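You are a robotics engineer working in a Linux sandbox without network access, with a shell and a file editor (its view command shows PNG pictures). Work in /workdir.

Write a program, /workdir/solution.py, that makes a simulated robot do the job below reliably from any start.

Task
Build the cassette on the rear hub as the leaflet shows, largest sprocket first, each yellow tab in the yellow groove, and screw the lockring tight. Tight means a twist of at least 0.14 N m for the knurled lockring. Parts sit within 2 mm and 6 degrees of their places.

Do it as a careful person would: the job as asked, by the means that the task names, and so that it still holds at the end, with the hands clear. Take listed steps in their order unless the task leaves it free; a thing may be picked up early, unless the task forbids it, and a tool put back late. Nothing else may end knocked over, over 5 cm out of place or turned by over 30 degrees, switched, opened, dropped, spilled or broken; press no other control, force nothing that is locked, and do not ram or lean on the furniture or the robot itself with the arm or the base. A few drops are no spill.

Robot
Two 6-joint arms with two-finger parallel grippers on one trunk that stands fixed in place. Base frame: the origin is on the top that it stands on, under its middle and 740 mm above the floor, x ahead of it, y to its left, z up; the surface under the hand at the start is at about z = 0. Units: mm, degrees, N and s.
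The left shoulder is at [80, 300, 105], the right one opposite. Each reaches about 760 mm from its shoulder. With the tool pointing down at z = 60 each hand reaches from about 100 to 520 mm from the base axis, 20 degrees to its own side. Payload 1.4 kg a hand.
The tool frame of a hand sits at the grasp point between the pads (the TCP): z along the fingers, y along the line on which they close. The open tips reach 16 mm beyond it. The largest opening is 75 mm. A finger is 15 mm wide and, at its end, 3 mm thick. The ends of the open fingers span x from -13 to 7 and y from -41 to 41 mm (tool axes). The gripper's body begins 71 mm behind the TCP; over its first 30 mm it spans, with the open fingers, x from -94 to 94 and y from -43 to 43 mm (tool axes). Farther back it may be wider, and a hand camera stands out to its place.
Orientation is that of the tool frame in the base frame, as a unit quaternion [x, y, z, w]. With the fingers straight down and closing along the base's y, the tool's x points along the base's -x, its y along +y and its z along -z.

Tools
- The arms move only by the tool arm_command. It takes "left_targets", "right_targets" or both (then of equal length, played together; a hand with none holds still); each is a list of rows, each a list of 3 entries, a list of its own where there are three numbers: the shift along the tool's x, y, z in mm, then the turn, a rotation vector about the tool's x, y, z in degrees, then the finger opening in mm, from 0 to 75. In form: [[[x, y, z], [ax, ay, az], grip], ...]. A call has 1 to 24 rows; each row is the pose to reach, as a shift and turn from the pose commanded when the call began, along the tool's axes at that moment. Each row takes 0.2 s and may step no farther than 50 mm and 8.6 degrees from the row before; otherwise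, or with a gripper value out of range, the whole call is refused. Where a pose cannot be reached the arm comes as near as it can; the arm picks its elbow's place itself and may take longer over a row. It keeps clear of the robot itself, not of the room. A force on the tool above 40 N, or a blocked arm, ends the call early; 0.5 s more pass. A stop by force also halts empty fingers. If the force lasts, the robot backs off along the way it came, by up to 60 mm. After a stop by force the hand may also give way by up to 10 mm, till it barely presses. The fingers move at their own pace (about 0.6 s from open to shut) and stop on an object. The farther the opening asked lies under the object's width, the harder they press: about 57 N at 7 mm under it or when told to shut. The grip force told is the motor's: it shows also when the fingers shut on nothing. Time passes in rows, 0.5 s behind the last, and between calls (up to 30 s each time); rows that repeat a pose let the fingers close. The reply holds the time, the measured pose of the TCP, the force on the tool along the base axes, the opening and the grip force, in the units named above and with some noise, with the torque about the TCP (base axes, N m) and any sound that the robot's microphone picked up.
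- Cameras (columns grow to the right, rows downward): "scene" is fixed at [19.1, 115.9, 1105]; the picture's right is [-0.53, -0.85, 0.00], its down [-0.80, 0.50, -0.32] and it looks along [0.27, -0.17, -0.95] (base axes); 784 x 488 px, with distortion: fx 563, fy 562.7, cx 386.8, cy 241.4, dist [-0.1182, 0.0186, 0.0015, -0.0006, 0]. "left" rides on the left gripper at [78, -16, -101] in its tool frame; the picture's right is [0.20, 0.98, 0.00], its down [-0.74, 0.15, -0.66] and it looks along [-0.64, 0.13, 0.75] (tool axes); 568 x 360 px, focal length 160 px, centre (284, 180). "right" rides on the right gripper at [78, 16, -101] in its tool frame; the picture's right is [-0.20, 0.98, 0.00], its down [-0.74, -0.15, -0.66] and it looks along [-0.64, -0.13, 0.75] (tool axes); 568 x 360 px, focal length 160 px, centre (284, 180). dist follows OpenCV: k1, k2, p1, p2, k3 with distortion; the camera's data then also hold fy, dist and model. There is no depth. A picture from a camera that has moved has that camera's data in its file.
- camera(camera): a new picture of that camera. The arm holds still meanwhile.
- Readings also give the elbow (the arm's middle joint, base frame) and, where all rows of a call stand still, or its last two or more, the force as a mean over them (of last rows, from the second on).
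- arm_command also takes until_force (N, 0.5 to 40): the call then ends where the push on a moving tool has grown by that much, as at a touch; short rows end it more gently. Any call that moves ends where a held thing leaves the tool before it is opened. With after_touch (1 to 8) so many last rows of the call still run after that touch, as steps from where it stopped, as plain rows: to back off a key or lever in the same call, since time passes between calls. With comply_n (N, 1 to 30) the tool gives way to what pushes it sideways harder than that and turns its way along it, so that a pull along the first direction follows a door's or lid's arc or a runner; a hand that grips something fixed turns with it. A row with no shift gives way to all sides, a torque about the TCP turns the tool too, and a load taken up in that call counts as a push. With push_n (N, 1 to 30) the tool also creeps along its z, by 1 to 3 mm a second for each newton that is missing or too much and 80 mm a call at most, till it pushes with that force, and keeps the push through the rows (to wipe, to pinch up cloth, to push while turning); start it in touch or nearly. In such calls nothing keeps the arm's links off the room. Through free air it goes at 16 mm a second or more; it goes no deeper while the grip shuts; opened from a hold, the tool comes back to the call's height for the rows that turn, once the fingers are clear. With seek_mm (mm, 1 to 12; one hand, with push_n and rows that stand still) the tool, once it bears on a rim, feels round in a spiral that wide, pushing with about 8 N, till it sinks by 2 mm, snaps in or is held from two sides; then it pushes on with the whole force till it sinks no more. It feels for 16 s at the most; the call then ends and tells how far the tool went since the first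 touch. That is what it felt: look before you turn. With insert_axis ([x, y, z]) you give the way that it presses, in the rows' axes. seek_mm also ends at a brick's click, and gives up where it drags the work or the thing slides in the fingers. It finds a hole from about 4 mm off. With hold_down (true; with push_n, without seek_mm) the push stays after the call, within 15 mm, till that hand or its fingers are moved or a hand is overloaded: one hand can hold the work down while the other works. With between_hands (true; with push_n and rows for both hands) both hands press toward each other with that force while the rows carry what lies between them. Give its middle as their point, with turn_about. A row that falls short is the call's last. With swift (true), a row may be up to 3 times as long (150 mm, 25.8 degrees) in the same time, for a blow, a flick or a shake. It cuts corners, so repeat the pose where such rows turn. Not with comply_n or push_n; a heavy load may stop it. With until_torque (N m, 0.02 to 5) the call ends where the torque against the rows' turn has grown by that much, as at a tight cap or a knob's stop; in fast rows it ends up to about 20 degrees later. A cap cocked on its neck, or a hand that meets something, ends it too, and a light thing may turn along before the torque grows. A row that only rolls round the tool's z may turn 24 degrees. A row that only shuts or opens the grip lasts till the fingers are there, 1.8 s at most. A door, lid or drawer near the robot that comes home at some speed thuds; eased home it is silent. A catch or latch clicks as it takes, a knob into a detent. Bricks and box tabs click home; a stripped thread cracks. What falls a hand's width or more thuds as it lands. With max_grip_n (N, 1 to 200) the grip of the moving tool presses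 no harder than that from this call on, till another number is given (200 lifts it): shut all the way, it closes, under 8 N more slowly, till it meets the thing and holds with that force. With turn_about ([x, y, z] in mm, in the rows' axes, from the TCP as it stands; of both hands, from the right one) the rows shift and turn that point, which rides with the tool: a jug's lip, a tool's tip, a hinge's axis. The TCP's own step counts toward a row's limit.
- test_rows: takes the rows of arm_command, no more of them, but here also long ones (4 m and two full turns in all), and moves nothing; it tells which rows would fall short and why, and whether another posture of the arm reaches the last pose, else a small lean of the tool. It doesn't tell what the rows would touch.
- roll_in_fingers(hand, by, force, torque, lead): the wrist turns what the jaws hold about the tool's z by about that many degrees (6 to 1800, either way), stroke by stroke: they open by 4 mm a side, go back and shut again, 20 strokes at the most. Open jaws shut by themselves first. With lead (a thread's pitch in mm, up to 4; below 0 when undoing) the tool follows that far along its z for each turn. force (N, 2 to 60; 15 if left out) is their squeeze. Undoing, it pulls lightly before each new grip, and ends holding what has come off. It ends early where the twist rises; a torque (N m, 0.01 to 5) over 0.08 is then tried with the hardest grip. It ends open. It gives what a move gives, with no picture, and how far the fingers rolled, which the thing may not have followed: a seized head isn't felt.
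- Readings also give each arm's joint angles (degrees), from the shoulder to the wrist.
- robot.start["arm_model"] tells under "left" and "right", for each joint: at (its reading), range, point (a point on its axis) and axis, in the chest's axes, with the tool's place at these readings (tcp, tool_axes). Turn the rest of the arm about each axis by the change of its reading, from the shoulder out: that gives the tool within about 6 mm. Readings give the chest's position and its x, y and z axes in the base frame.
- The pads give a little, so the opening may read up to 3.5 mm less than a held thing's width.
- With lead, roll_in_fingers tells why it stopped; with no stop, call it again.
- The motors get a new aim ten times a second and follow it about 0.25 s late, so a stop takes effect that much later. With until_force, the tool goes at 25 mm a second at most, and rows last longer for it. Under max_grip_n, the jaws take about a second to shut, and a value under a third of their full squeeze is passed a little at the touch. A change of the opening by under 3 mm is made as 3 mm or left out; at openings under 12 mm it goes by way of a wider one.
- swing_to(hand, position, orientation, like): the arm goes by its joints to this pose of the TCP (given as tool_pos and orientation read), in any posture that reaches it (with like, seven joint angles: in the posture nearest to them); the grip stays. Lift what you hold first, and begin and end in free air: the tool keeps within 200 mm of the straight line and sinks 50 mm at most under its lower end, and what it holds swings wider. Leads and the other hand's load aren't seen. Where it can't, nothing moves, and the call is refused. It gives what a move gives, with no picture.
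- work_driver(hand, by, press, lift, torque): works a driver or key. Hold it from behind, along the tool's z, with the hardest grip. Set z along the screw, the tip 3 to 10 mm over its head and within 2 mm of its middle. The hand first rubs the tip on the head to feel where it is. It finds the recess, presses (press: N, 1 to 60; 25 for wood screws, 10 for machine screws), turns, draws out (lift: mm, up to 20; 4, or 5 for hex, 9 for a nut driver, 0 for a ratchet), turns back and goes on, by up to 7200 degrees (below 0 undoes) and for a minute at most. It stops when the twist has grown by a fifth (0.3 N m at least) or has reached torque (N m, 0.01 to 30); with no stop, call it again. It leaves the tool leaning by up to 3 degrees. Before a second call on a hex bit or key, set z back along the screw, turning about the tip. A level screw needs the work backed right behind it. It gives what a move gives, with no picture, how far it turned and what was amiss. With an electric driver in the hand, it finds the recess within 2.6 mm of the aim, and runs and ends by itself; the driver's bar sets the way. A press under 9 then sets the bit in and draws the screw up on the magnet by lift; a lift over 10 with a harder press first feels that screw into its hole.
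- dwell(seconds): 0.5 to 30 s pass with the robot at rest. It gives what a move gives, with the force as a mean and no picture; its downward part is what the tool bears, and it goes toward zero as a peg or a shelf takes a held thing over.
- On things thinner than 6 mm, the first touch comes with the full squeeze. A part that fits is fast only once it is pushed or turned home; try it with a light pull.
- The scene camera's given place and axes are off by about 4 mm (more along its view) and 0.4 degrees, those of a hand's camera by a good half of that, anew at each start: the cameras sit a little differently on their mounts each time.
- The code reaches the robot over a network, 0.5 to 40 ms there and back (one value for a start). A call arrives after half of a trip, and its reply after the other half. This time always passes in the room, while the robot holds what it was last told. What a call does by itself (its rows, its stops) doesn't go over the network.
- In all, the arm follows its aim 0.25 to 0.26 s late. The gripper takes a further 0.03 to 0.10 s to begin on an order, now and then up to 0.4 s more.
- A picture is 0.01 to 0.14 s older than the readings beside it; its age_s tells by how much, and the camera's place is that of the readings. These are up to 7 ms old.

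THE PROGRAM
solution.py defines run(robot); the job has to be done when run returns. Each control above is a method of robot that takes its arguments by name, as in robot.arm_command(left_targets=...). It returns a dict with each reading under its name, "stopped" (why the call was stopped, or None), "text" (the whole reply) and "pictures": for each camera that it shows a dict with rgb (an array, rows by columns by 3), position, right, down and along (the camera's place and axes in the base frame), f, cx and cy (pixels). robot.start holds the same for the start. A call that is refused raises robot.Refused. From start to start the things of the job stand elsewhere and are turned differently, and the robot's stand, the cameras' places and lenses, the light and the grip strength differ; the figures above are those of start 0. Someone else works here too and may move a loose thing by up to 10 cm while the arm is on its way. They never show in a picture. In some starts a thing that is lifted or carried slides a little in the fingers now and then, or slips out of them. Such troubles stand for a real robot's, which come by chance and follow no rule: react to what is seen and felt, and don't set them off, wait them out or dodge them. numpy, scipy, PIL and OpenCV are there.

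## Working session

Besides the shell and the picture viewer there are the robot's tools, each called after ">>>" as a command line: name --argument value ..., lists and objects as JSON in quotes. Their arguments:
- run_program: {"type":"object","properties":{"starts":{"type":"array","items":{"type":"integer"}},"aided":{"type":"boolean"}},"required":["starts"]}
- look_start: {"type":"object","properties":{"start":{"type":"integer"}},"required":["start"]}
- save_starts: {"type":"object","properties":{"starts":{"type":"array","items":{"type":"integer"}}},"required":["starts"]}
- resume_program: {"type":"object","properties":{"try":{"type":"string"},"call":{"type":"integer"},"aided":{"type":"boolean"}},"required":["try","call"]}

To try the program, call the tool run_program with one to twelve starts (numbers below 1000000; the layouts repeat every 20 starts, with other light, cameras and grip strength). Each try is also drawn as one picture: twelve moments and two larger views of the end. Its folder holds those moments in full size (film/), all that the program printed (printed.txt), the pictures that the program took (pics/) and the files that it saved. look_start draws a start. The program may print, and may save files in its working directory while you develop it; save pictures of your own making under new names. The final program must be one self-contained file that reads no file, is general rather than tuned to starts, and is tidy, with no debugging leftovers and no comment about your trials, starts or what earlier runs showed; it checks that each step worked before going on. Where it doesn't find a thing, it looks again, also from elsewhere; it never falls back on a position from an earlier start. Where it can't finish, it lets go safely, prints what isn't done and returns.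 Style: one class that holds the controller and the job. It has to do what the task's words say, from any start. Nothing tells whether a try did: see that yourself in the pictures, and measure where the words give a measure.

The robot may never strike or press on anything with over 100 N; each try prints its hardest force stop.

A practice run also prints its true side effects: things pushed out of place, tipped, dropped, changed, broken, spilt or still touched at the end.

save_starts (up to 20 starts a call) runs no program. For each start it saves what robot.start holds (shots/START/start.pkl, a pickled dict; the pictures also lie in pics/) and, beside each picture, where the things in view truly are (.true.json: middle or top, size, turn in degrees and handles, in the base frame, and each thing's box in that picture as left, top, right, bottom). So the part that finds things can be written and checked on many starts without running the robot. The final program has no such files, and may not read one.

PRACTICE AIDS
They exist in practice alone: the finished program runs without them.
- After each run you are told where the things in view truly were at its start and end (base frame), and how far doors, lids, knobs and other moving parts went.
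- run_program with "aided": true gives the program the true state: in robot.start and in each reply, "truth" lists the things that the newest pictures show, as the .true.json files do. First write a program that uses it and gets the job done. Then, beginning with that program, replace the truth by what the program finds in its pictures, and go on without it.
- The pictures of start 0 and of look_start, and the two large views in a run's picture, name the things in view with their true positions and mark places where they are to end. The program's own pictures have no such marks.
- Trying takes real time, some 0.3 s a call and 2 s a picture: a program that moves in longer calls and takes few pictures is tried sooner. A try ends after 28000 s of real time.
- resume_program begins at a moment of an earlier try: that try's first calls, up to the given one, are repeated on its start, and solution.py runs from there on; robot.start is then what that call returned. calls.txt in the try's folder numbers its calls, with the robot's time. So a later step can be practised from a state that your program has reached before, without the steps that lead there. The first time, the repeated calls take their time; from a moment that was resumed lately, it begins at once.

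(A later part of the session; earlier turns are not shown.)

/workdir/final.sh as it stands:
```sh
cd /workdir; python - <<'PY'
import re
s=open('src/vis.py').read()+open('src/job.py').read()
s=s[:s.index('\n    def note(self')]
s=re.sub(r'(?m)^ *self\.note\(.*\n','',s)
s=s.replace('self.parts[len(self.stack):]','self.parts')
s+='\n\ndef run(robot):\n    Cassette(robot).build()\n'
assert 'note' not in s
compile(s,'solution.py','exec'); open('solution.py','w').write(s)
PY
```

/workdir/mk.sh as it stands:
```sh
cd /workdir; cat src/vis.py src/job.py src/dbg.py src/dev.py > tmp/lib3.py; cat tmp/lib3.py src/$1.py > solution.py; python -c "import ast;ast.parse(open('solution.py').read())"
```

```bash
cd /workdir; sed -n 520,1045p src/job.py
```

```text
        if part.last is not None:
            axle, last, views = self.hub.M[:2, 3], part.last[:2, 3], []
            for turn, other in (-60, False), (60, False), (0, True):
                if part.M is None and norm(last - axle) < 60:
                    views.append(self.peer(*axle, CRUISE + 15, turn, other)[1])
                    self.spot_on_hub(views[-1], part, .5)
            if part.M is None and views:
                self.spot_askew(views, part)
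            self.survey([part], last + ((-40, 0), (-20, 70), (-20, -70), (-110, 0)), 80)
        self.scan([part])
        if part.M is None:
            raise Trouble('it was not found')

    # Picking up.

    def grips(self, part):
        """The ways to take the part, with their costs. A part that is too wide for the jaws is taken between a tooth
        of its bore and its rim, with the fingertips hardly showing below it. A grip is "direct" if it can thread the
        part onto the hub, tipped by "tilt" towards the side "turn" from the groove."""
        wide, keyed = part.radius > 36, part.kind == 'sprocket'
        width, tilt = (part.radius - 16, 20) if wide else (2 * part.radius, 14 if part.thick < 4 else 10 * keyed)
        turns = range(-140, 181, 40) if wide else range(-170, 181, 10) if keyed else range(-90, 91, 10)
        part_yaw, hub_yaw = yaw_of(part.M), yaw_of(self.hub.M)

        def grip(yaw, side, lean, depth):
            h, slope = depth - part.thick / 2, np.tan(np.radians(lean))
            x = (min(h / slope, 11.5) - h * slope) / 2
            return pose(az=yaw) @ hand(lean, x, side * (part.radius + 16) / 2, -depth)

        for arm, turn, side, lean in product(self.arms, turns, (1, -1) if wide else (0,), (10, *range(14, 43, 2))):
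            to_part, to_hub = (bearing(arm.points[0] - thing.M[:3, 3]) for thing in (part, self.hub))
            to_hub = wrap(to_hub - hub_yaw)
            if keyed:
                yaw = at_hub = turn + 90 * side
                dip = min((-100, -62, -20, 20, 62, 100), key=lambda a: abs(a - turn))
            else:
                yaw, at_hub, dip = turn - part_yaw + (hub_yaw if part.kind == 'spacer' else to_part), to_hub, to_hub
            full = part.thick + (1.3 + lean / 50 if wide else 2.5 if part.thick < 4 else 1 if keyed else -.5)
            tips = apply(part.M @ grip(yaw, side, lean, full) @ TIP, [(0, -width / 2, 0), (0, width / 2, 0)])
            along = abs(wrap(yaw + part_yaw - hub_yaw, 180))
            floor = part.rest - part.thick if part.kind == 'spacer' and along > 45 else BOARD
            depth = full - np.clip(floor - tips[:, 2].min(), 0, full - part.thick + .3)
            askew = abs(wrap(yaw + part_yaw - to_part)) + abs(wrap(at_hub - to_hub))
            cost = abs(lean - 14) + .05 * askew + .02 * norm(arm.points[0] - part.M[:3, 3])
            cost += 3 * part.tried.count((arm, turn, side))
            cost += 10 * (full - depth) + keyed * min(((turn - dip) / 15) ** 2 + (dip / 45) ** 2, 6)
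            cost += (keyed and not wide) * max(0, along - 20) / 4  # the fingers may shut on the rails of its rest
            direct = depth > 2 + .9 * wide and abs(turn) <= (60 if keyed and not wide else 100)
            yield Bag(arm=arm, part=part, wide=wide, width=width, tilt=tilt, turn=dip, below=depth - part.thick,
                      grip=grip(yaw, side, lean, depth), frame=pose(az=yaw - at_hub + dip),
                      direct=direct, cost=cost, way=(arm, turn, side))

    def plan(self, part):
        """The cheapest grip that has room and can put the part on the hub, or else back on its rest."""
        plans = sorted(self.grips(part), key=lambda plan: plan.cost)
        for direct, plan in product((True, False), plans):
            arm, tool = plan.arm, part.M @ plan.grip
            if plan.direct >= direct and self.has_room(plan) and self.reaches(arm, tool, elbow=8):
                goals = [self.top(plan) @ pose(z=z, ay=tilt) @ inv(plan.frame) @ plan.grip
                         for z, tilt in ((0, 8 * plan.wide), (12, plan.tilt))]
                serves = self.reaches(arm, *goals) if direct else self.resting(arm, part, plan.grip) is not None
                if serves and self.allowed(arm, tool):
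                    plan.direct = direct
                    part.tried.append(plan.way)
                    return plan
        self.lose(part)
        raise Trouble('no grip reaches it')

    def resting(self, arm, part, grip):
        """The part's pose on its rest, turned no more than this arm and grip need; None if out of reach."""
        for turn in sorted(range(-160, 181, 20), key=abs):
            place = part.home @ pose(az=turn)
            if self.reaches(arm, place @ grip) and self.clearance(place @ grip) > 5:
                return place
        return None

    def reaches(self, arm, *goals, elbow=0, offset=0):
        return all(solve(arm, goal, arm.rest, MARGIN + np.eye(6)[2] * elbow, offset)[1] < .5 for goal in goals)

    def allowed(self, arm, goal):
        """Whether the robot lets the hand come this near to its own body."""
        inwards = (arm.points[0] - goal[:3, 3]) * [1, 1, 0]
        nearer = pose(*8 * inwards / norm(inwards) - [0, 0, 5]) @ goal
        way = raised(self.tool(arm), CRUISE), raised(goal, CRUISE), nearer
        aims = [solve(arm, M, arm.rest, offset=arm.offset)[0] for M in way]
        return 'row 3' not in self.robot.test_rows(**targets(arm, aims, 60))['text']

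    def has_room(self, plan):
        """Whether the hand and its open fingers fit there."""
        arm, tool, high = plan.arm, plan.part.M @ plan.grip, self.on_hub(plan.part)
        if self.clearance(tool) < 5 and not high or norm((tool @ arm.mount)[:2, 3] - arm.points[0, :2]) < 105:
            return False
        solids = [(other.M, other.radius + 2, 1) for other in self.parts
                  if other is not plan.part and other.M is not None and (high or other not in self.stack)]
        points = [(x, side * (plan.width / 2 + SLACK + y), z) for side in (-1, 1)
                  for z, back, thick in ((15, -5.6, 2.5), (5, -12, 3.6))
                  for x in np.linspace(back, 7, 5) for y in (0, thick)]
        for M, radius, top in solids + [(self.hub.M, 9, 8.5), (self.hub.M, 17.6, 0)]:
            x, y, z = apply(inv(M) @ tool, points).T
            if ((np.hypot(x, y) < radius) & (z < top)).any():
                return False
        return True

    def below(self, plan, hold):
        """How far the fingertips stand out under the part; of a wide part, the one in its bore."""
        tips = apply(inv(hold), [finger_corners(plan.width, side)[0] for side in (-1, 1)])
        return -plan.part.thick - (tips[norm(tips[:, :2], axis=1).argmin(), 2] if plan.wide else tips[:, 2].mean())

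    def watch(self, arm, part):
        """Look at a part that should be in plain sight, and tell its pose in the tool."""
        if not any(part in self.look(arm, part).found for _ in range(2)):
            self.lose(part)
            raise Trouble('it was not where it had been seen')
        return inv(self.tool(arm)) @ part.M

    def pick(self, plan):
        """Go down on the part by sight, grip it till the opening and a picture show a good hold, and lift it."""
        arm, part, within = plan.arm, plan.part, .5 if plan.wide else 1
        self.park(self.arms[arm is self.arms[0]])
        arm.grip = opening = min(75, plan.width + 2 * SLACK)
        self.approach(arm, part.M @ pose(z=30 if self.on_hub(part) else 50) @ plan.grip)
        for _ in range(3):
            for height, step in (10, 20), (0, 4):
                self.watch(arm, part)
                self.go(arm, part.M @ pose(z=height) @ plan.grip, step=step)
            self.watch(arm, part)
            self.settle(arm, part.M, inv(plan.grip), (1.6, 1.6, .1 + .4 * within, 1, 1, 2.5))
            part.home = part.M if part.last is None else part.home
            self.jaws(arm, plan.width - 10)
            self.loosen(part, 1.5, 1.5, .25, .7, .7, 2)
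            aslant = tilt_of(part.M) > 2
            if aslant:
                self.loosen(part, 0, 0, 1, 2, 2, 0)
            hold = self.watch(arm, part)
            below = self.below(plan, hold)
            self.note('gripped', part, plan, below)
            exact = abs(below - plan.below) < within
            enough = exact or aslant and below > .6 - part.thick and self.resting(arm, part, plan.grip) is not None
            if enough and abs(arm.width - plan.width + 1) < 3.5:
                arm.held, arm.hold, arm.taken, arm.held_width = part, hold, hold, arm.width
                part.M, plan.direct = None, plan.direct and exact
                self.go(arm, pose(z=15) @ self.tool(arm), step=5)
                return
            self.jaws(arm, opening)
            self.loosen(part, 1, 1, .25, .3, .3, 1)
        raise Trouble('the grip was not good')

    def has_swung(self, arm):
        """Whether the held part has swung round between the fingers since it was taken."""
        return tilt_of(inv(arm.taken) @ arm.hold) > 16

    def lay(self, arm):
        """Put the held part back on its rest. One that swings in the fingers is levelled by the rest."""
        part = arm.held
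        place = self.resting(arm, part, inv(arm.taken))
        place = part.home if place is None else place
        self.travel(arm, pose(z=30) @ place @ inv(arm.taken))
        self.look(arm)
        self.go(arm, pose(z=.5) @ place @ inv(arm.taken if self.has_swung(arm) else arm.hold), step=4)
        self.jaws(arm, arm.width + 13)
        part.last = place

    def withdraw(self, arm):
        """Put back what the hand holds, open it and lift it."""
        if arm.held:
            self.lay(arm)
        elif arm.grip < arm.width - 2:
            self.jaws(arm, arm.width + 9)
        tool = self.tool(arm)
        goal = raised(tool, CRUISE if self.clearance(tool) < 10 else 60)
        if goal[2, 3] > tool[2, 3] + 10:
            self.go(arm, goal, step=10)

    # Taking a wide part off the top of the hub, where its bore has no room for a finger.

    def face_grip(self, part, a, flip, slope=0):
        """The tool, in the part's frame, holding the rim by its faces; a slope tips the part up about its far edge."""
        hinge = pose(az=a) @ pose(-part.radius, ay=-slope)
        return hinge @ pose(2 * part.radius + 3, z=-part.thick / 2, ay=-90) @ pose(az=90 * flip)

    def plan_salvage(self, part):
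        """The steepest face grip in reach, and the nearest way to slide the part onto its rest or a larger one's."""
        def serves(arm, tool, lift):
            goals = tool @ pose(z=-30), tool, pose(z=lift) @ tool
            return self.reaches(arm, *goals, offset=arm.offset) and self.allowed(arm, goals[0])

        def take_cost(take):
            tool = part.M @ take[2]
            return tool[2, 2] - norm((tool - self.hub.M)[:2, 3]) / 100 + .3 * part.tried.count(take[:2])

        def put_cost(plan):
            return 4 * plan.slope + norm(gap(plan.put, part.M @ plan.grip)[3:]) + 30 * (plan.home is not part.home)

        homes, seen = [other.home for other in [part, *self.stack[::-1]] if other.kind == 'sprocket'][:2], []
        takes = [(arm, flip, self.face_grip(part, a, flip))
                 for arm, flip, a in product(self.arms, (1, -1), range(0, 360, 15))]
        for arm, flip, grip in sorted(takes, key=take_cost):
            if (arm, flip) not in seen and (part.M @ grip)[2, 2] < .1 and serves(arm, part.M @ grip, 90):
                seen.append((arm, flip))
                ways = [Bag(arm=arm, grip=grip, home=home, slope=slope, put=home @ self.face_grip(part, a, flip, slope))
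                        for home, slope, a in product(homes, (25, 35, 45), range(0, 360, 20))]
                for plan in sorted(ways, key=put_cost):
                    if self.clearance(plan.put) > 10 and serves(arm, plan.put, 170):
                        part.tried.append((arm, flip))
                        return plan
        self.lose(part)
        raise Trouble('no grip reaches it')

    def salvage(self, part):
        """Pinch the part's rim, lift it off the axle, lay it on a rest and look for it there."""
        plan = self.plan_salvage(part)
        self.note('salvage', part, plan)
        arm = plan.arm
        for each in self.arms:
            self.park(each)
        arm.grip, start = 16, self.tool(arm)
        for share in (.6, 1):
            self.approach(arm, between(start, pose(z=55) @ part.M @ plan.grip @ pose(z=-30), share))
            self.look(arm, self.hub)
        self.go(arm, part.M @ plan.grip @ pose(z=-22), step=10)
        self.look(arm, self.hub)
        self.settle(arm, part.M @ plan.grip @ pose(z=-20), np.eye(4), (2, 1.2, 2, 3, 3, 3))
        self.go(arm, part.M @ plan.grip, step=5)
        self.look(arm, self.hub)
        self.jaws(arm, 0)
        self.lose(part)
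        bulk = np.vstack([apply(inv(plan.grip), circle(part.radius, 24)[:, :3]), BODY])
        lifted, *way = (pose(z=max(0, self.hub.M[2, 3] + 25 - apply(M, bulk)[:, 2].min())) @ M
                        for M in [self.tool(arm), *chain([self.tool(arm), plan.put], 100, 30)])
        if arm.width > .4 and self.go(arm, lifted, step=8) and arm.width > .4:
            self.look(arm, self.hub)
            if self.go(arm, *way, pose(z=40) @ plan.put, step=20):
                self.look(arm)
                self.go(arm, plan.put, step=6)
                part.last = part.home = plan.home
        laid = part.last is plan.home
        self.jaws(arm, 2 * (2 * part.radius - 12) * np.tan(np.radians(plan.slope)) - 16 if laid else 16)
        back = self.tool(arm) @ pose(z=-30)
        self.go(arm, back, raised(back, CRUISE + 30), step=15)
        self.look(arm)
        self.park(arm)
        self.survey([part] * laid, plan.home[:2, 3] + ((-40, 0), (-70, 0)), 80)
        if part.M is None:
            part.last = self.hub.M

    # Threading a part onto the splines.

    def top(self, plan):
        """The frame on top of the splines whose x points to the side that the part is tipped to."""
        return self.hub.M @ pose(az=plan.turn)

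    def underside(self, plan):
        """The middle of the held part's underside, in the tool."""
        return plan.arm.hold @ plan.frame @ pose(z=-plan.part.thick)

    def over(self, plan, out, across, z, tilt, yaw=0, roll=0):
        """The tool's pose that puts the held part there."""
        if self.has_swung(plan.arm):
            raise Trouble('it has swung in the fingers')
        return self.top(plan) @ pose(out, across, z, roll, tilt) @ pose(az=yaw) @ inv(self.underside(plan))

    def where(self, plan):
        """The held part's out, across, z, roll, tilt and yaw."""
        return six(inv(self.top(plan)) @ self.tool(plan.arm) @ self.underside(plan))

    def press(self, plan, keys):
        """Lead the held part through these keys. Each holds a place as "over" takes it, and then the forces with
        which the part bears inwards and down."""
        arm, q, path = plan.arm, plan.arm.q, []
        for *place, inwards, down in keys:
            q = solve(arm, self.over(plan, *place), q, offset=arm.offset)[0]
            lever = np.degrees(forward(arm, q + arm.offset, self.underside(plan))[1][:3]) / 1000
            path.append(q - self.top(plan)[:3, :3] @ [inwards, 0, down] @ lever / STIFFNESS)
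        self.play(arm, path, free=False)

    def land(self, plan, out, across):
        """Lower the tipped part here by the shoulder alone, till the low side of its bore is beside the splines."""
        arm, low = plan.arm, plan.tilt / 8 * plan.wide
        q = solve(arm, self.over(plan, out, across, plan.tilt / 5, plan.tilt), arm.q, offset=arm.offset)[0] + arm.offset
        lift = np.eye(6)[1] / forward(arm, q, self.underside(plan))[1][2, 1]
        start = forward(arm, q + 4 * lift, self.underside(plan))[0]
        self.go(arm, start @ inv(self.underside(plan)), step=4)
        self.look(arm, self.hub)
        self.settle(arm, start, self.underside(plan), (1, .8, 2, 2, 2, 1))
        for extra in (0, 1.5, 3):
            z = self.where(plan)[2]
            if z > low + 1.8:
                self.play(arm, [arm.q - lift * (z - low + extra) * n / 4 for n in range(1, 5)], free=False)

    def mesh(self, plan, side, z):
        """Sweep the hooked sprocket sideways till its teeth mesh, level it as far as the fingers allow, and rock it
        if it is not centred then. Tells the height and the tilt that it is left at."""
        arm, tilt, k = plan.arm, plan.tilt, plan.tilt / 20
        sweep = zip(np.linspace(2, -2.5, 8), (1.5, 1.5, -1.5, -1.5) * 2)
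        self.press(plan, [(1.5 * k, across * side, .85 * z, tilt, yaw, 3, 1.7) for across, yaw in sweep])
        sweep = (-1.3, 1.5), (0, 1.5), (1.5, -1.5), (.7, -1), (0, 0)
        self.press(plan, [(k, across * side, .6 * z, tilt, yaw, 3, 1.7) for across, yaw in sweep])
        below = self.below(plan, arm.hold)
        z, end = (below - .7, np.clip(4.4 + 1.8 * below, 5.5, 7.5)) if plan.wide else (0, tilt / 2)
        self.press(plan, np.linspace((k, 0, k, tilt, 0, 2.5, 1.7), (0, 0, z, end, 0, 2.5, 1.7), 6))
        for roll in (4, -6, 0):
            self.look(arm, self.hub)
            self.note('level', self.where(plan)[:5])
            out, across, _, askew, *_ = self.where(plan)
            doubtful = plan.wide and roll > 0 and out > -2.5 and (out < -.6 or abs(across) > .7 or abs(askew) > 1.5)
            if out < .4 and not doubtful or not roll:
                break
            rolls = roll * side * np.array([.5, 1, 1, .5, 0, -.5, -1, -1, -.5, 0, .15, 0])
            self.press(plan, [(0, 0, z + abs(r) / 4, end, 0, r, 2.5, 1.7) for r in rolls])
        return z, end

    def hook(self, plan, side):
        """Pull the tipped part's bore against the splines and level it over them. Tells whether it stays centred."""
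        tilt, k = plan.tilt, plan.tilt / 20
        out, across = (3.5, 2.5 * side) if plan.wide else (4.5, 0)
        self.land(plan, out, across)
        z = 3.5 * k if plan.wide else .3 if plan.part.kind == 'sprocket' else -1
        landed = *self.where(plan)[:2], z, tilt, 0, 0, 1
        self.press(plan, np.linspace(landed, (2 * k, across, z, tilt, 0, 3, 1.7), 4))
        if plan.part.kind == 'sprocket':
            k, (z, tilt) = 0, self.mesh(plan, side, z)
        if not plan.wide:
            keys = np.linspace((k, 0, z, tilt, 0, 2.5, 1.7), (0, 0, -2.5, 0, 0, 1.5, 1.7), 6)
            self.press(plan, [*keys, (0, 0, -3.5, 0, 0, 0, 1.7), (0, 0, -4, 0, 0, 0, 1.7)])
            self.look(plan.arm, self.hub)
        out, across, z, roll, tilt, _ = self.where(plan)
        self.note('hooked', self.where(plan), 'p%.1f' % self.below(plan, plan.arm.hold))
        if plan.wide:
            return -1 < out < .4 and abs(across) < 1.3 and z < 2.2 and abs(roll) < 3.5 and tilt < 9
        return z < -1.3 and np.hypot(out, across) < 2

    def unhook(self, plan):
        out, across, z, _, tilt, _ = self.where(plan)
        keys = (out, across, z, tilt), (out, across, 5, tilt), (2, across, 8, plan.tilt)
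        self.follow(plan.arm, chain([self.over(plan, *key) for key in keys], 3, 2), free=False)

    def bring(self, plan):
        """Carry the held part over the hub and look at both."""
        arm = plan.arm
        self.approach(arm, self.over(plan, 0, 0, 32, 0))
        self.go(arm, self.over(plan, 0, 0, 28, plan.tilt))
        if not any({self.hub, *self.stack} & {*self.look(arm, self.hub).found} for _ in range(2)):
            self.lose(self.hub, *self.stack)
            raise Trouble('the hub was not where it had been seen')
        self.go(arm, self.over(plan, plan.tilt / 20, 0, 14, plan.tilt), step=10)

    def mount(self, plan):
        """Thread the held sprocket or spacer onto the splines, and lead it down as far as the fingers can follow."""
        arm, part = plan.arm, plan.part
        self.bring(plan)
        for side, deepest in (1, 3.2), (-1, 2.3), (1, 2.3), (-1, 2.3):
            if plan.wide and not .6 < self.below(plan, arm.hold) < deepest:
                raise Trouble('it has slid in the fingers')
            if self.hook(plan, side):
                break
            self.unhook(plan)
        else:
            raise Trouble('it did not go onto the splines')
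        floor = part.seat - part.thick + self.below(plan, arm.hold)
        _, across, z, *_ = self.where(plan)
        if not plan.wide and floor < z - 3:
            self.go(arm, self.over(plan, 0, across, floor + 1, 0), step=4, free=False)
        self.release(arm, 22)

    def release(self, arm, height):
        """Let the held part go on the hub. Round a small sprocket the jaws open fully, to clear the next one's rim."""
        part = arm.held
        self.jaws(arm, 75 if 25 < part.radius < 36 else arm.width + 9)
        self.inspect(arm, part, height)

    def inspect(self, arm, part, height):
        """Lift the hand to this height over the splines, and see where the part has got to."""
        self.go(arm, raised(self.tool(arm), self.hub.M[2, 3] + height), step=8)
        part.last = self.hub.M
        self.spot_on_hub(self.look(arm, self.hub), part, .4)

    def tamp(self, part):
        """Push a part that is stuck on the splines down to its place with both fingertips."""
        arm, idle = self.arms_by_hub()

        def goal(z, lean):
            return self.post(arm, *self.hub.M[:3, 3] + [0, 0, z], lean)

        lean = next((lean for lean in range(14, 40, 2) if self.reaches(arm, goal(15, lean))), 40)
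        self.note('tamp', part, arm)
        part.tried.append('tamp')
        self.lose(part)
        self.park(idle)
        arm.grip = 38
        self.approach(arm, goal(15, lean))
        self.look(arm, self.hub)
        self.settle(arm, goal(5, lean), np.eye(4), (1, 1, 2, 2, 2, 4))
        self.go(arm, goal(part.seat - 3, lean), step=4, until_force=15)
        self.inspect(arm, part, 22)

    # Screwing the lockring.

    def set_on(self, plan):
        """Set the lockring flat on its thread."""
        arm = plan.arm
        self.bring(plan)
        self.look(arm, self.hub)
        self.settle(arm, self.top(plan) @ pose(z=12), self.underside(plan), (.5, .5, 2, 1, 1, 5))
        self.press(plan, np.linspace((0, 0, 11, 0, 0, 0, 0), (0, 0, 7, 0, 0, 0, 1), 5))
        self.release(arm, 0)

    def stroke(self, arm, ring):
        """The tool's poses, from the lockring's top, along the widest clockwise stroke that the arm can make."""
        middle, heights = bearing(apply(inv(self.hub.M), arm.points[0])), (ring.seat, THREAD_END)
        for swing, lean in product((42, 36, 30, 24, 18), range(14, 37, 2)):
            poses = [pose(az=middle + a) @ hand(lean, 3, 0, -5.5) for a in np.arange(swing, -swing - 1, -6)]
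            if self.reaches(arm, *(self.hub.M @ pose(z=z) @ M for M in (poses[0], poses[-1]) for z in heights)):
                return poses
        raise Trouble('the arm cannot turn it')

    def screw(self, ring):
        """Turn the lockring stroke by stroke, watching it sink, till it bears on the cassette, and tighten it."""
        arm, idle = self.arms_by_hub()
        poses, opening = self.stroke(arm, ring), 2 * ring.radius + 12
        swing, whole = 6 * (len(poses) - 1), True
        self.note('strokes', swing, round(180 - tilt_of(poses[0])))
        self.park(idle)
        arm.grip = opening
        self.approach(arm, self.hub.M @ pose(z=ring.seat + 15) @ poses[0])
        for turned in range(0, 12 * 360, swing):
            seen = any(ring in self.look(arm, ring).found for _ in range(2))
            if not seen or turned > 900 and ring.seat > THREAD_START - .8:
                self.lose(self.stack.pop())
                raise Trouble('it is not on its thread')
            ring.seat = max(THREAD_END, ring.M[2, 3] - self.hub.M[2, 3])
            path = [self.hub.M @ pose(z=ring.seat) @ M for M in poses]
            if (abs(gap(path[0], self.tool(arm))[:3]) > (2.5, 2.5, 1)).any():
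                self.settle(arm, path[0], np.eye(4), (2, 2, .8, 2, 2, 4))
            twist = self.twist(arm, ring) if ring.seat < THREAD_END + (1 if whole else 2) else 0
            self.note('stroke', ring, turned, twist)
            if twist > TIGHT:
                self.jaws(arm, opening)
                return
            self.clasp(arm, ring, 20)
            whole = self.follow(arm, path[1:], until_torque=.15)
            self.jaws(arm, opening)
            self.follow(arm, path[-2::-1] if whole else chain([self.tool(arm), path[0]], 5, 6))
            ring.M = pose(z=-swing / 400 * whole) @ ring.M
            self.loosen(ring, 0, 0, .2, 0, 0, 0)
        raise Trouble('it did not get tight')

    def clasp(self, arm, ring, force):
        self.jaws(arm, 0, force)
        if abs(arm.width - 2 * ring.radius + 1) > 4:
            raise Trouble('the grip was not good')

    def twist(self, arm, ring):
        """Grip the lockring hard and wind up the wrist; tells the twist that the lockring withstands."""
        self.clasp(arm, ring, 200)
        clockwise = -np.sign(forward(arm, arm.q)[1][5, 5])
        for _ in range(6):
            aim = np.r_[arm.aim[:5], arm.motors[5] + 3.4 * clockwise]
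            self.command(arm, [(arm.aim + aim) / 2, aim, aim])
            twist = (arm.aim[5] - arm.motors[5]) * clockwise * STIFFNESS[5]
            if not .6 * TIGHT < twist < TIGHT:
                break
        self.command(arm, [arm.motors])
        return twist

    # The order of the work.

    def advance(self, part):
        """Do the next thing that brings the part nearer to its place; tells whether it is finished."""
        for arm in self.arms:
            self.withdraw(arm)
        if self.hub.M is None:
            self.find_hub()
        if part.M is None:
            self.find(part)
        if part not in self.stack:
            if self.on_hub(part) and self.is_stuck(part, part.M):
                self.tamp(part)
            elif self.on_hub(part) and part.radius > 36:
                self.salvage(part)
            else:
                plan = self.plan(part)
                self.note('plan', part, plan)
                self.pick(plan)
                if plan.direct:
                    (self.set_on if part.kind == 'lockring' else self.mount)(plan)
        if part.kind == 'lockring' and part in self.stack:
            self.screw(part)
        return part in self.stack

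    def stand_back(self, arm):
        self.withdraw(arm)
        self.park(arm)
        return True

    def attempt(self, step, item):
        """Do a step with a part or an arm; tells whether that worked."""
        try:
            return step(item)
        except (Trouble, self.robot.Refused, ValueError) as trouble:
            print(f'{self.clock:.0f} s: trouble with the {item.name}: {trouble}.')
            return False

    def install(self, part):
        """Keep on with the part till it is finished, or till there is no more hope; tells which."""
        floor = self.stack[-1].seat if self.stack else SHOULDER
        part.seat = THREAD_START if part.kind == 'lockring' else floor + part.thick
        deadline = self.clock + PATIENCE
        return any(self.clock < deadline and self.attempt(self.advance, part) for _ in range(20))

    def build(self):
        """Install the parts in their order, taking the spacers from left to right, and take the hands away."""
        for part in self.parts[len(self.stack):]:
            if part.kind == 'spacer':
                spacers = [other for other in self.parts if other.kind == 'spacer' and other not in self.stack]
                part = max(spacers, key=lambda other: -np.inf if other.M is None else other.M[1, 3])
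            if not self.install(part):
                print(f'Not done: the {part.name} and all that comes after it. The lockring is not tight.')
                break
            print(f'{self.clock:.0f} s: the {part.name} is in its place.')
        else:
            print('The cassette is built and the lockring is tight.')
        for arm in self.arms:
            any(self.attempt(self.stand_back, arm) for _ in range(3))

    def note(self, *what):
        pass
```

```bash
cd /workdir; cat src/vis.py
```

```text
"""Builds a cassette on a rear hub, largest sprocket first, and screws the lockring tight.

The hand cameras find the hub and the parts by fitting edge models to their pictures. Every fit also corrects the belief
of where the soft arms are. Each part is picked up, hooked onto the splines at a tilt and let down, and a picture has to
show it in its place before the next one is taken. The lockring is turned in strokes till it withstands the wrist.
Units are mm, degrees, N and N m; poses are 4 x 4 matrices.
"""
from itertools import product

import cv2
import numpy as np
from numpy.linalg import inv, norm
from scipy.spatial.transform import Rotation


class Bag:
    """A record with named fields that equals only itself."""

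    def __init__(self, **fields):
        vars(self).update(fields)


# Poses.


def rvec(M):
    return np.degrees(Rotation.from_matrix(M[:3, :3]).as_rotvec())


def pose(x=0, y=0, z=0, ax=0, ay=0, az=0):
    """The pose with this place and rotation vector."""
    M = np.eye(4)
    M[:3, :3], M[:3, 3] = cv2.Rodrigues(np.radians(np.array([ax, ay, az], float)))[0], (x, y, z)
    return M


def six(M):
    return np.r_[M[:3, 3], rvec(M)]


def apply(M, P):
    return np.asarray(P) @ M[:3, :3].T + M[:3, 3]


def gap(goal, M):
    """From M to the goal: shift and turn along the base's axes."""
    return np.r_[goal[:3, 3] - M[:3, 3], rvec(goal @ inv(M))]


def nudged(M, step):
    return pose(*M[:3, 3] + step[:3], *step[3:]) @ pose(0, 0, 0, *rvec(M))


def bearing(v):
    return np.degrees(np.arctan2(v[1], v[0]))


def yaw_of(M):
    return bearing([M[0, 0] + M[1, 1], M[1, 0] - M[0, 1]])


def tilt_of(M):
    return np.degrees(np.arccos(np.clip(M[2, 2], -1, 1)))


def wrap(a, period=360):
    return (a + period / 2) % period - period / 2


def spread(*sigmas):
    """The covariance of independent errors."""
    return np.diag(np.square(np.array(sigmas, float)))


# Edge models. A row holds a point, its outward normal, its tangent, the height of the wall under it,
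# weights on log RGB that give more inside the edge than outside, and a weight on mere brightness steps.
# A part's origin is the middle of its top face, with x towards its yellow tab. "rest" is the height of that
# face while the part waits, and "probes" are pairs of radii on and off the thing's colour.

METAL, YELLOW, RED, BLUE = (-1, 0, 1, .5), (.5, .5, -1, 0), (1, -1, 0, 0), (-1, 0, 1, 0)
DARK, LIGHT = (-.33, -.33, -.33, 0), (.33, .33, .33, 0)


def arc(r, angles, colour=DARK, x=0, z=0, out=1, wall=0):
    a = np.radians(angles)
    N = np.c_[np.cos(a), np.sin(a), 0 * a]
    return np.c_[N * r + [x, 0, z], out * N, np.cross([0, 0, 1], N), np.tile([wall, *colour], (len(a), 1))]


def circle(r, n, colour=DARK, **more):
    return arc(r, np.arange(n) * 360 / n, colour, **more)


def line(a, b, n, normal, colour, wall=0):
    a, b = np.array(a, float), np.array(b, float)
    P = a + (b - a) * ((np.arange(n) + .5) / n)[:, None]
    return np.c_[P, np.tile([*normal, *(b - a) / norm(b - a), wall, *colour], (n, 1))]


def moved(M, model):
    R = M[:3, :3].T
    return np.c_[apply(M, model[:, :3]), model[:, 3:6] @ R, model[:, 6:9] @ R, model[:, 9:]]


def sprocket(teeth, thick):
    """Its edges are the notches and tips of its teeth, the splines of its bore, its holes and its tab."""
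    pitch = 6.4 / np.sin(np.pi / teeth)
    notch = arc(4, [115, 148, 180, 212, 245], METAL, x=pitch, out=-1, wall=1.8)
    rows = [moved(pose(az=90 + k * 360 / teeth), notch) for k in range(teeth)]
    rows += [moved(pose(az=90 + 180 / teeth), circle(pitch + 2.3, teeth, METAL, wall=1.8))]
    rows += [arc(r, np.r_[first:330:40] + a, METAL, out=-1, wall=1.8)
             for r, first in ((16.1, 40), (17.4, 60)) for a in (-4, 4)]
    if teeth >= 20:
        hole = circle(min(5.2, pitch - 36.3), 10, METAL, x=pitch - 13.3, out=-1, wall=1.8)
        rows += [moved(pose(az=a), hole) for a in range(30, 360, 60)]
    rows += [moved(pose(az=9 * s), line((17, 0, 0), (min(26, pitch - 5), 0, 0), 5, (0, s, 0), YELLOW)) for s in (-1, 1)]
    return Bag(name=f'{teeth}-tooth sprocket', kind='sprocket', radius=pitch + 2, thick=thick, rest=16 + thick,
               edges=np.vstack(rows), colour=METAL, probes=[(pitch - 5.5, pitch + 4.5), (19.5, 12)])


def spacer():
    edges = np.vstack([circle(20.25, 60, RED, wall=2.5), circle(17.7, 60, RED, out=-1, wall=2.5)])
    return Bag(name='spacer', kind='spacer', radius=20.25, thick=2.5, rest=18.5, edges=edges, colour=RED,
               probes=[(19, 24), (19, 14)])


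def lockring():
    edges = np.vstack([circle(19.2, 72, BLUE, wall=6.5), circle(8.6, 24, BLUE, out=-1, wall=6.5)])
    return Bag(name='lockring', kind='lockring', radius=19.2, thick=6.5, rest=20.7, edges=edges, colour=(-.4, 0, .4, 0),
               probes=[(15, 25), (15, 25), (14, 3)])


def hub():
    """Its edges are its foot plate and its yellow groove. The origin is the top of the splines, x faces the groove."""
    side = line((59.75, -56, -121.3), (59.75, 56, -121.3), 24, (1, 0, 0), BLUE, wall=8.7)
    rows = [moved(pose(az=a), side) for a in (90, 180, 270)] + [side[[0, 1, 2, -3, -2, -1]]]
    rows += [line((15.8, 3.9 * s, -35), (15.8, 3.9 * s, -1), 12, (0, s, 0), YELLOW) for s in (-1, 1)]
    rows += [line((r, -2.8, z), (r, 2.8, z), 8, (0, 0, s), YELLOW) for r, z, s in ((15, .3, 1), (15.8, -36.6, -1))]
    return Bag(name='hub', kind='hub', radius=85, thick=121.3, rest=140.8, edges=np.vstack(rows),
               colour=(-.4, .1, .3, 0), probes=[(54, 88), (45, 88)])


def finger_corners(width, side):
    """The corners of a finger's outline, in the tool."""
    corners = (6.2, 0, 15), (-5.6, 0, 14.3), (-36.4, 0, -28.4), (7.4, 2.2, 14.5), (8.9, 6.3, -14.5), (9.8, 21.6, -53.9)
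    return (np.array(corners) + [0, width / 2, 0]) * [1, side, 1]


def finger_edges(width):
    rows = []
    for s in (-1, 1):
        near, far, back, outer, knee, root = finger_corners(width, s)
        rows += [line(near, far, 4, (0, -s, 0), DARK), line(far, back, 16, (0, -s, 0), DARK),
                 line(near, outer, 2, (1, 0, 1), DARK), line(outer, knee, 10, (0, s, 0), DARK),
                 line(knee, root, 14, (0, s, 0), DARK)]
    return np.vstack(rows)


# Pictures.


def sharpened(image):
    """The picture with the edges of a blurred camera steepened to those of a sharp one."""
    detail = image - cv2.GaussianBlur(image, (0, 0), 1.3)
    for amount in np.arange(0, 3, .4):
        sharp = (image + amount * detail).clip(0, 255)
        fine, coarse = (np.hypot(*np.gradient(cv2.GaussianBlur(sharp.mean(2), (0, 0), s))) for s in (.5, 1.5))
        edges = (coarse > np.percentile(coarse, 97)) & (coarse >= .97 * cv2.dilate(coarse, np.ones((3, 3))))
        if np.median(cv2.dilate(fine, np.ones((2, 2)))[edges] / coarse[edges]) > 2.1:
            break
    return sharp


def make_view(picture):
    """A picture with its camera; "free" marks the pixels that the hand and its load leave free."""
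    image = sharpened(picture['rgb'].astype(np.float32))
    axes = np.array([picture['right'], picture['down'], picture['along']], float).T
    return Bag(image=image, log=np.log(cv2.GaussianBlur(image, (0, 0), .6) + 12),
               free=np.ones(image.shape[:2], np.float32), f=picture['f'],
               c=np.array([picture['cx'], picture['cy']]) - .5, pose=pose(*picture['position'], *rvec(axes)))


def project(view, P):
    return P[..., :2] / np.maximum(P[..., 2:], 1) * view.f + view.c


def sample(image, uv, how=cv2.INTER_LINEAR):
    uv = uv.clip(-9999, 9999).astype(np.float32)
    return cv2.remap(image, uv[..., 0], uv[..., 1], how)


def patch(view, points, margin):
    """The part of the picture that these points (camera frame) span, widened or narrowed by a margin."""
    mask = np.zeros(view.free.shape, np.uint8)
    hull = cv2.convexHull(project(view, points).clip(-3000, 3000).round().astype(np.int32))
    cv2.fillConvexPoly(mask, hull, 1)
    return cv2.polylines(mask, [hull], True, int(margin > 0), 2 * abs(margin)) > 0


def outline(view, M, model):
    """The model's visible edge points, their pixels and their normals in the picture."""
    P = model[:, :3].copy()
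    P[:, 2] -= model[:, 9] * (((inv(M)[:3, 3] - P) * model[:, 3:6]).sum(1) > 0)
    uv = project(view, apply(M, P))
    t = project(view, apply(M, P + .1 * model[:, 6:9])) - uv
    n = np.c_[t[:, 1], -t[:, 0]] / (norm(t, axis=1)[:, None] + 1e-12)
    n *= np.sign(((project(view, apply(M, P + .1 * model[:, 3:6])) - uv) * n).sum(1))[:, None]
    return P, uv, n


def contrast_of(step, model):
    """How much a step in log RGB across each edge looks like that edge."""
    brightness = model[..., 13] * abs(step.mean(-1)) - (model[..., 13] == 0) - .03
    return np.maximum((step * model[..., 10:13]).sum(-1), brightness)


def score(view, Ms, model, reach=1.3):
    """For each pose: the share of the unhidden edges that show their contrast."""
    P, _, n = outline(view, Ms[0], model)
    uv = project(view, P @ Ms[:, :3, :3].transpose(0, 2, 1) + Ms[:, None, :3, 3])
    inner, outer = uv - reach * n, uv + reach * n
    contrast = contrast_of(sample(view.log, inner) - sample(view.log, outer), model)
    free = sample(view.free, inner) * sample(view.free, outer) > .99
    return ((4 * contrast).clip(-1, 1) * free).sum(1) / np.maximum(free.sum(1), .35 * len(model))


def refine(view, M, model, guess, cov):
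    """Pull the pose M (camera frame) onto the picture's edges; cov tells how far from the guess it may lie.
    A seventh unknown is the fraction of a pixel by which all outlines look swollen."""
    prior, swell = np.diag([0.] * 6 + [6]), 0
    prior[:6, :6] = inv(cov)
    for r in (3, 2, 1.5, 1.2, 1.2):
        P, uv, n = outline(view, M, model)
        s = np.arange(-r - 1, r + 1.01, .25)
        along = uv[:, None] + (s + swell)[None, :, None] * n[:, None]
        tone, colour = sample(view.log, along), sample(view.image, along, cv2.INTER_CUBIC)
        contrast = contrast_of(tone[:, :-8] - tone[:, 8:], model[:, None])
        slope, s = norm(colour[:, 2:-6] - colour[:, 6:-2], axis=2), s[4:-4]
        merit = contrast.clip(0, .3) * (np.sqrt(slope) if r < 2.5 else 1) * np.exp(-.5 * (s / (1.5 * r)) ** 2)
        k = merit.argmax(1)
        away = abs(s - s[k][:, None])
        peak = np.maximum(merit - .6 * merit.max(1)[:, None], 0) * (away < 1.3) + 1e-9 * (away == 0)
        found = uv + (peak @ s / peak.sum(1) + swell)[:, None] * n
        trust = (contrast[np.arange(len(k)), k] / .2).clip(0, 1) ** 2 * (k > 0) * (k < len(s) - 1)
        trust *= sample(view.free, along).min(1) > .99
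        for _ in range(3):
            C = apply(M, P)
            depth, nf = np.maximum(C[:, 2:], 1), n * view.f
            miss = ((project(view, C) - found) * n).sum(1) + swell
            grad = np.c_[nf, -(nf * C[:, :2] / depth).sum(1)] / depth @ M[:3, :3]
            J = np.c_[grad, np.radians(np.cross(P, grad)), np.ones(len(P))]
            w = 2 * trust / (1 + (3 * miss / r) ** 2)
            H = J.T @ (J * w[:, None]) + prior
            x = -np.linalg.solve(H, J.T @ (w * miss) + prior @ np.r_[six(inv(guess) @ M), swell])
            M, swell = M @ pose(*x[:6]), swell + x[6]
    step = six(inv(guess) @ M)
    return Bag(M=M, cov=inv(H)[:6, :6], step=step, surprise=step @ prior[:6, :6] @ step,
               score=score(view, M[None], model)[0])


def search(view, guess, model, cov):
    """The best fit of the model near the guess (camera frame)."""
    pixels = np.sqrt(np.trace(cov[:3, :3]) + np.trace(cov[3:, 3:]) / 4) * view.f / norm(guess[:3, 3])
    if pixels < 1.2:
        return refine(view, guess, model, guess, cov)
    random, x, count = np.random.default_rng(0), np.zeros((1, 6)), int(np.clip(40 * pixels ** 2, 200, 5000))
    for scale, n, reach in ((1.3, count, 2.2), (.3, count // 3, 1.6)):
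        parents = x[random.integers(len(x), size=n)]
        x = np.vstack([x, parents + scale * random.normal(size=(n, 6)) @ np.linalg.cholesky(cov).T])
        steps = np.tile(np.eye(4), (len(x), 1, 1))
        steps[:, :3, :3], steps[:, :3, 3] = Rotation.from_rotvec(x[:, 3:], degrees=True).as_matrix(), x[:, :3]
        x = x[np.argsort(-score(view, guess @ steps, model[::1 + len(model) // 130], reach))[:8]]
    fits = [refine(view, guess @ pose(*step), model, guess, cov) for step in x[:3]]
    return max(fits, key=lambda fit: fit.score - fit.surprise / 150)


def best_of(fits):
    return max(fits, key=lambda fit: fit.score)


def tab_angle(view, M):
    """At which angle the sprocket at M (camera frame) shows its yellow tab, or None."""
    uv = project(view, apply(M, [circle(r, 180)[:, :3] for r in (18.3, 19.3)]))
    yellow = sample(view.log, uv).mean(0) @ YELLOW[:3]
    free = sample(view.free, uv).min(0) > .99
    yellow = np.where(free, yellow - np.median(yellow[free]), np.nan) if free.any() else free * np.nan
    bump = np.nan_to_num(sum(np.roll(yellow, k) * (1 if abs(k) < 5 else -.6) for k in range(-10, 11)) / 9)
    return wrap(2 * bump.argmax()) if bump.max() > .2 else None


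def candidates(view, thing, count, far):
    """Level poses, nearer than x = far, where the picture shows a round patch of the thing's size and colour."""
    cell, height, sight = 1.5, min(thing.rest, 20), 600 if thing.kind == 'hub' else 330
    X, Y = np.meshgrid(np.arange(40, 640, cell), view.pose[1, 3] + np.arange(-400, 400, cell), indexing='ij')
    P = apply(inv(view.pose), np.dstack([X, Y, X * 0 + height]))
    uv = project(view, P)
    tint = sample(view.log, uv) @ np.float32(thing.colour[:3])
    free = (sample(view.free, uv) > .99) & (P[..., 2] > 20) & (norm(P, axis=2) < sight)
    total, known = np.zeros_like(tint), np.zeros_like(tint)
    for radii, way in product(thing.probes, circle(1, 20)[:, :2]):
        inner, outer = (tuple(-(r * way / cell).round().astype(int)) for r in radii)
        both = np.roll(free, inner, (0, 1)) & np.roll(free, outer, (0, 1))
        total += (4 * (np.roll(tint, inner, (0, 1)) - np.roll(tint, outer, (0, 1)))).clip(-1, 1) * both
        known += both
    merit, poses = cv2.GaussianBlur(total / np.maximum(known, 15 * len(thing.probes)), (0, 0), .7) * (X < far), []
    while len(poses) < count and merit.max() > .3:
        k = np.unravel_index(merit.argmax(), merit.shape)
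        merit[np.hypot(X - X[k], Y - Y[k]) < 25] = 0
        poses.append(pose(X[k], Y[k], thing.rest))
    return poses


def fallen(view, thing, M):
    """Poses along the line of sight to M in which the part lies on the table or on the board, flat or propped up."""
    eye, height = view.pose[:3, 3], min(thing.rest - BOARD, thing.thick * (2 if thing.kind == 'lockring' else 1))
    for floor, tilt, a in [(0, 0, 0), (BOARD, 0, 0), *product([BOARD], (7, 14, 21), range(0, 360, 45))]:
        z = floor + height + thing.radius * np.sin(np.radians(tilt))
        yield pose(*eye + (M[:3, 3] - eye) * (z - eye[2]) / (M[2, 3] - eye[2]), az=a) @ pose(ay=tilt) @ pose(az=-a)


def identify_hub(view, thing, M):
    """Fit the hub's square plate at a candidate's place. The groove, or an earlier look, tells which side is which."""
    plate, groove = thing.edges[thing.edges[:, 10] < 0], thing.edges[thing.edges[:, 10] > 0]
    guess, grid = inv(view.pose) @ M, product(range(-12, 13, 6), range(-12, 13, 6), range(0, 90, 4))
    guess = max((guess @ pose(x, y, az=a) for x, y, a in grid), key=lambda T: score(view, T[None], plate, 3)[0])
    guess = search(view, guess @ pose(z=-121), moved(pose(z=121), plate), spread(4, 4, 6, 3, 3, 3)).M @ pose(z=121)
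    if thing.last is not None:
        turn = 90 * round(yaw_of(inv(view.pose @ guess) @ thing.last) / 90)
        return search(view, guess @ pose(az=turn), plate, spread(3, 3, 3, 1, 1, 1))
    fits = [search(view, guess @ pose(az=a), thing.edges, spread(3, 3, 3, 1, 1, 1)) for a in range(0, 360, 90)]
    for fit in fits:
        marks = [score(view, fit.M[None], rows)[0] + .1 for rows in (groove, groove[:12], groove[12:24])]
        fit.score = min(fit.score, *marks) * (abs(bearing(inv(fit.M)[:3, 3])) < 80)
    return best_of(fits)


def identify(view, thing, M, loose):
    """Fit the thing at a candidate's place; the score is low unless its outline and its yellow mark agree too."""
    if thing.kind == 'hub':
        return identify_hub(view, thing, M)
    guess = inv(view.pose) @ M
    if thing.kind == 'sprocket':
        guess = guess @ pose(az=tab_angle(view, guess) or 0)
    ray = np.r_[inv(guess)[:3, 3], 0, 0, 0]
    fit = search(view, guess, thing.edges, spread(2, 2, loose, loose, loose, 2.5) + 1e-4 * np.outer(ray, ray))
    fit.score = min(fit.score, score(view, fit.M[None], thing.edges[:len(thing.edges) // 2], 1)[0])
    if thing.kind == 'sprocket':
        angle = tab_angle(view, fit.M)
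        fit.score *= angle is not None and abs(angle) < 6
    else:
        fit.score -= .12  # a plain ring fits more easily than teeth do
    return fit
```

```bash
cd /workdir; sh mk.sh y2; timeout 500 python tmp/mock.py | tail -5; sh final.sh; awk 'length>120' solution.py | wc -l; wc -l solution.py; cp solution.py old/final_065.py; cp src/job.py old/job_065.py; cp src/vis.py old/vis_065.py; python -m pyflakes solution.py 2>&1 | head; grep -n "note\|open(\|pickle\|truth" solution.py
```

```text
655 s: the 12-tooth sprocket is in its place.
#506 lo r14,-10; g -1.0 p-0.4;
 strokes 84 14; stroke 2268 z9.1 T0.61 [];898 s: the lockring is in its place.
The cassette is built and the lockring is tight.
DONE 693
0
1380 solution.py
python3.13: No module named pyflakes
```

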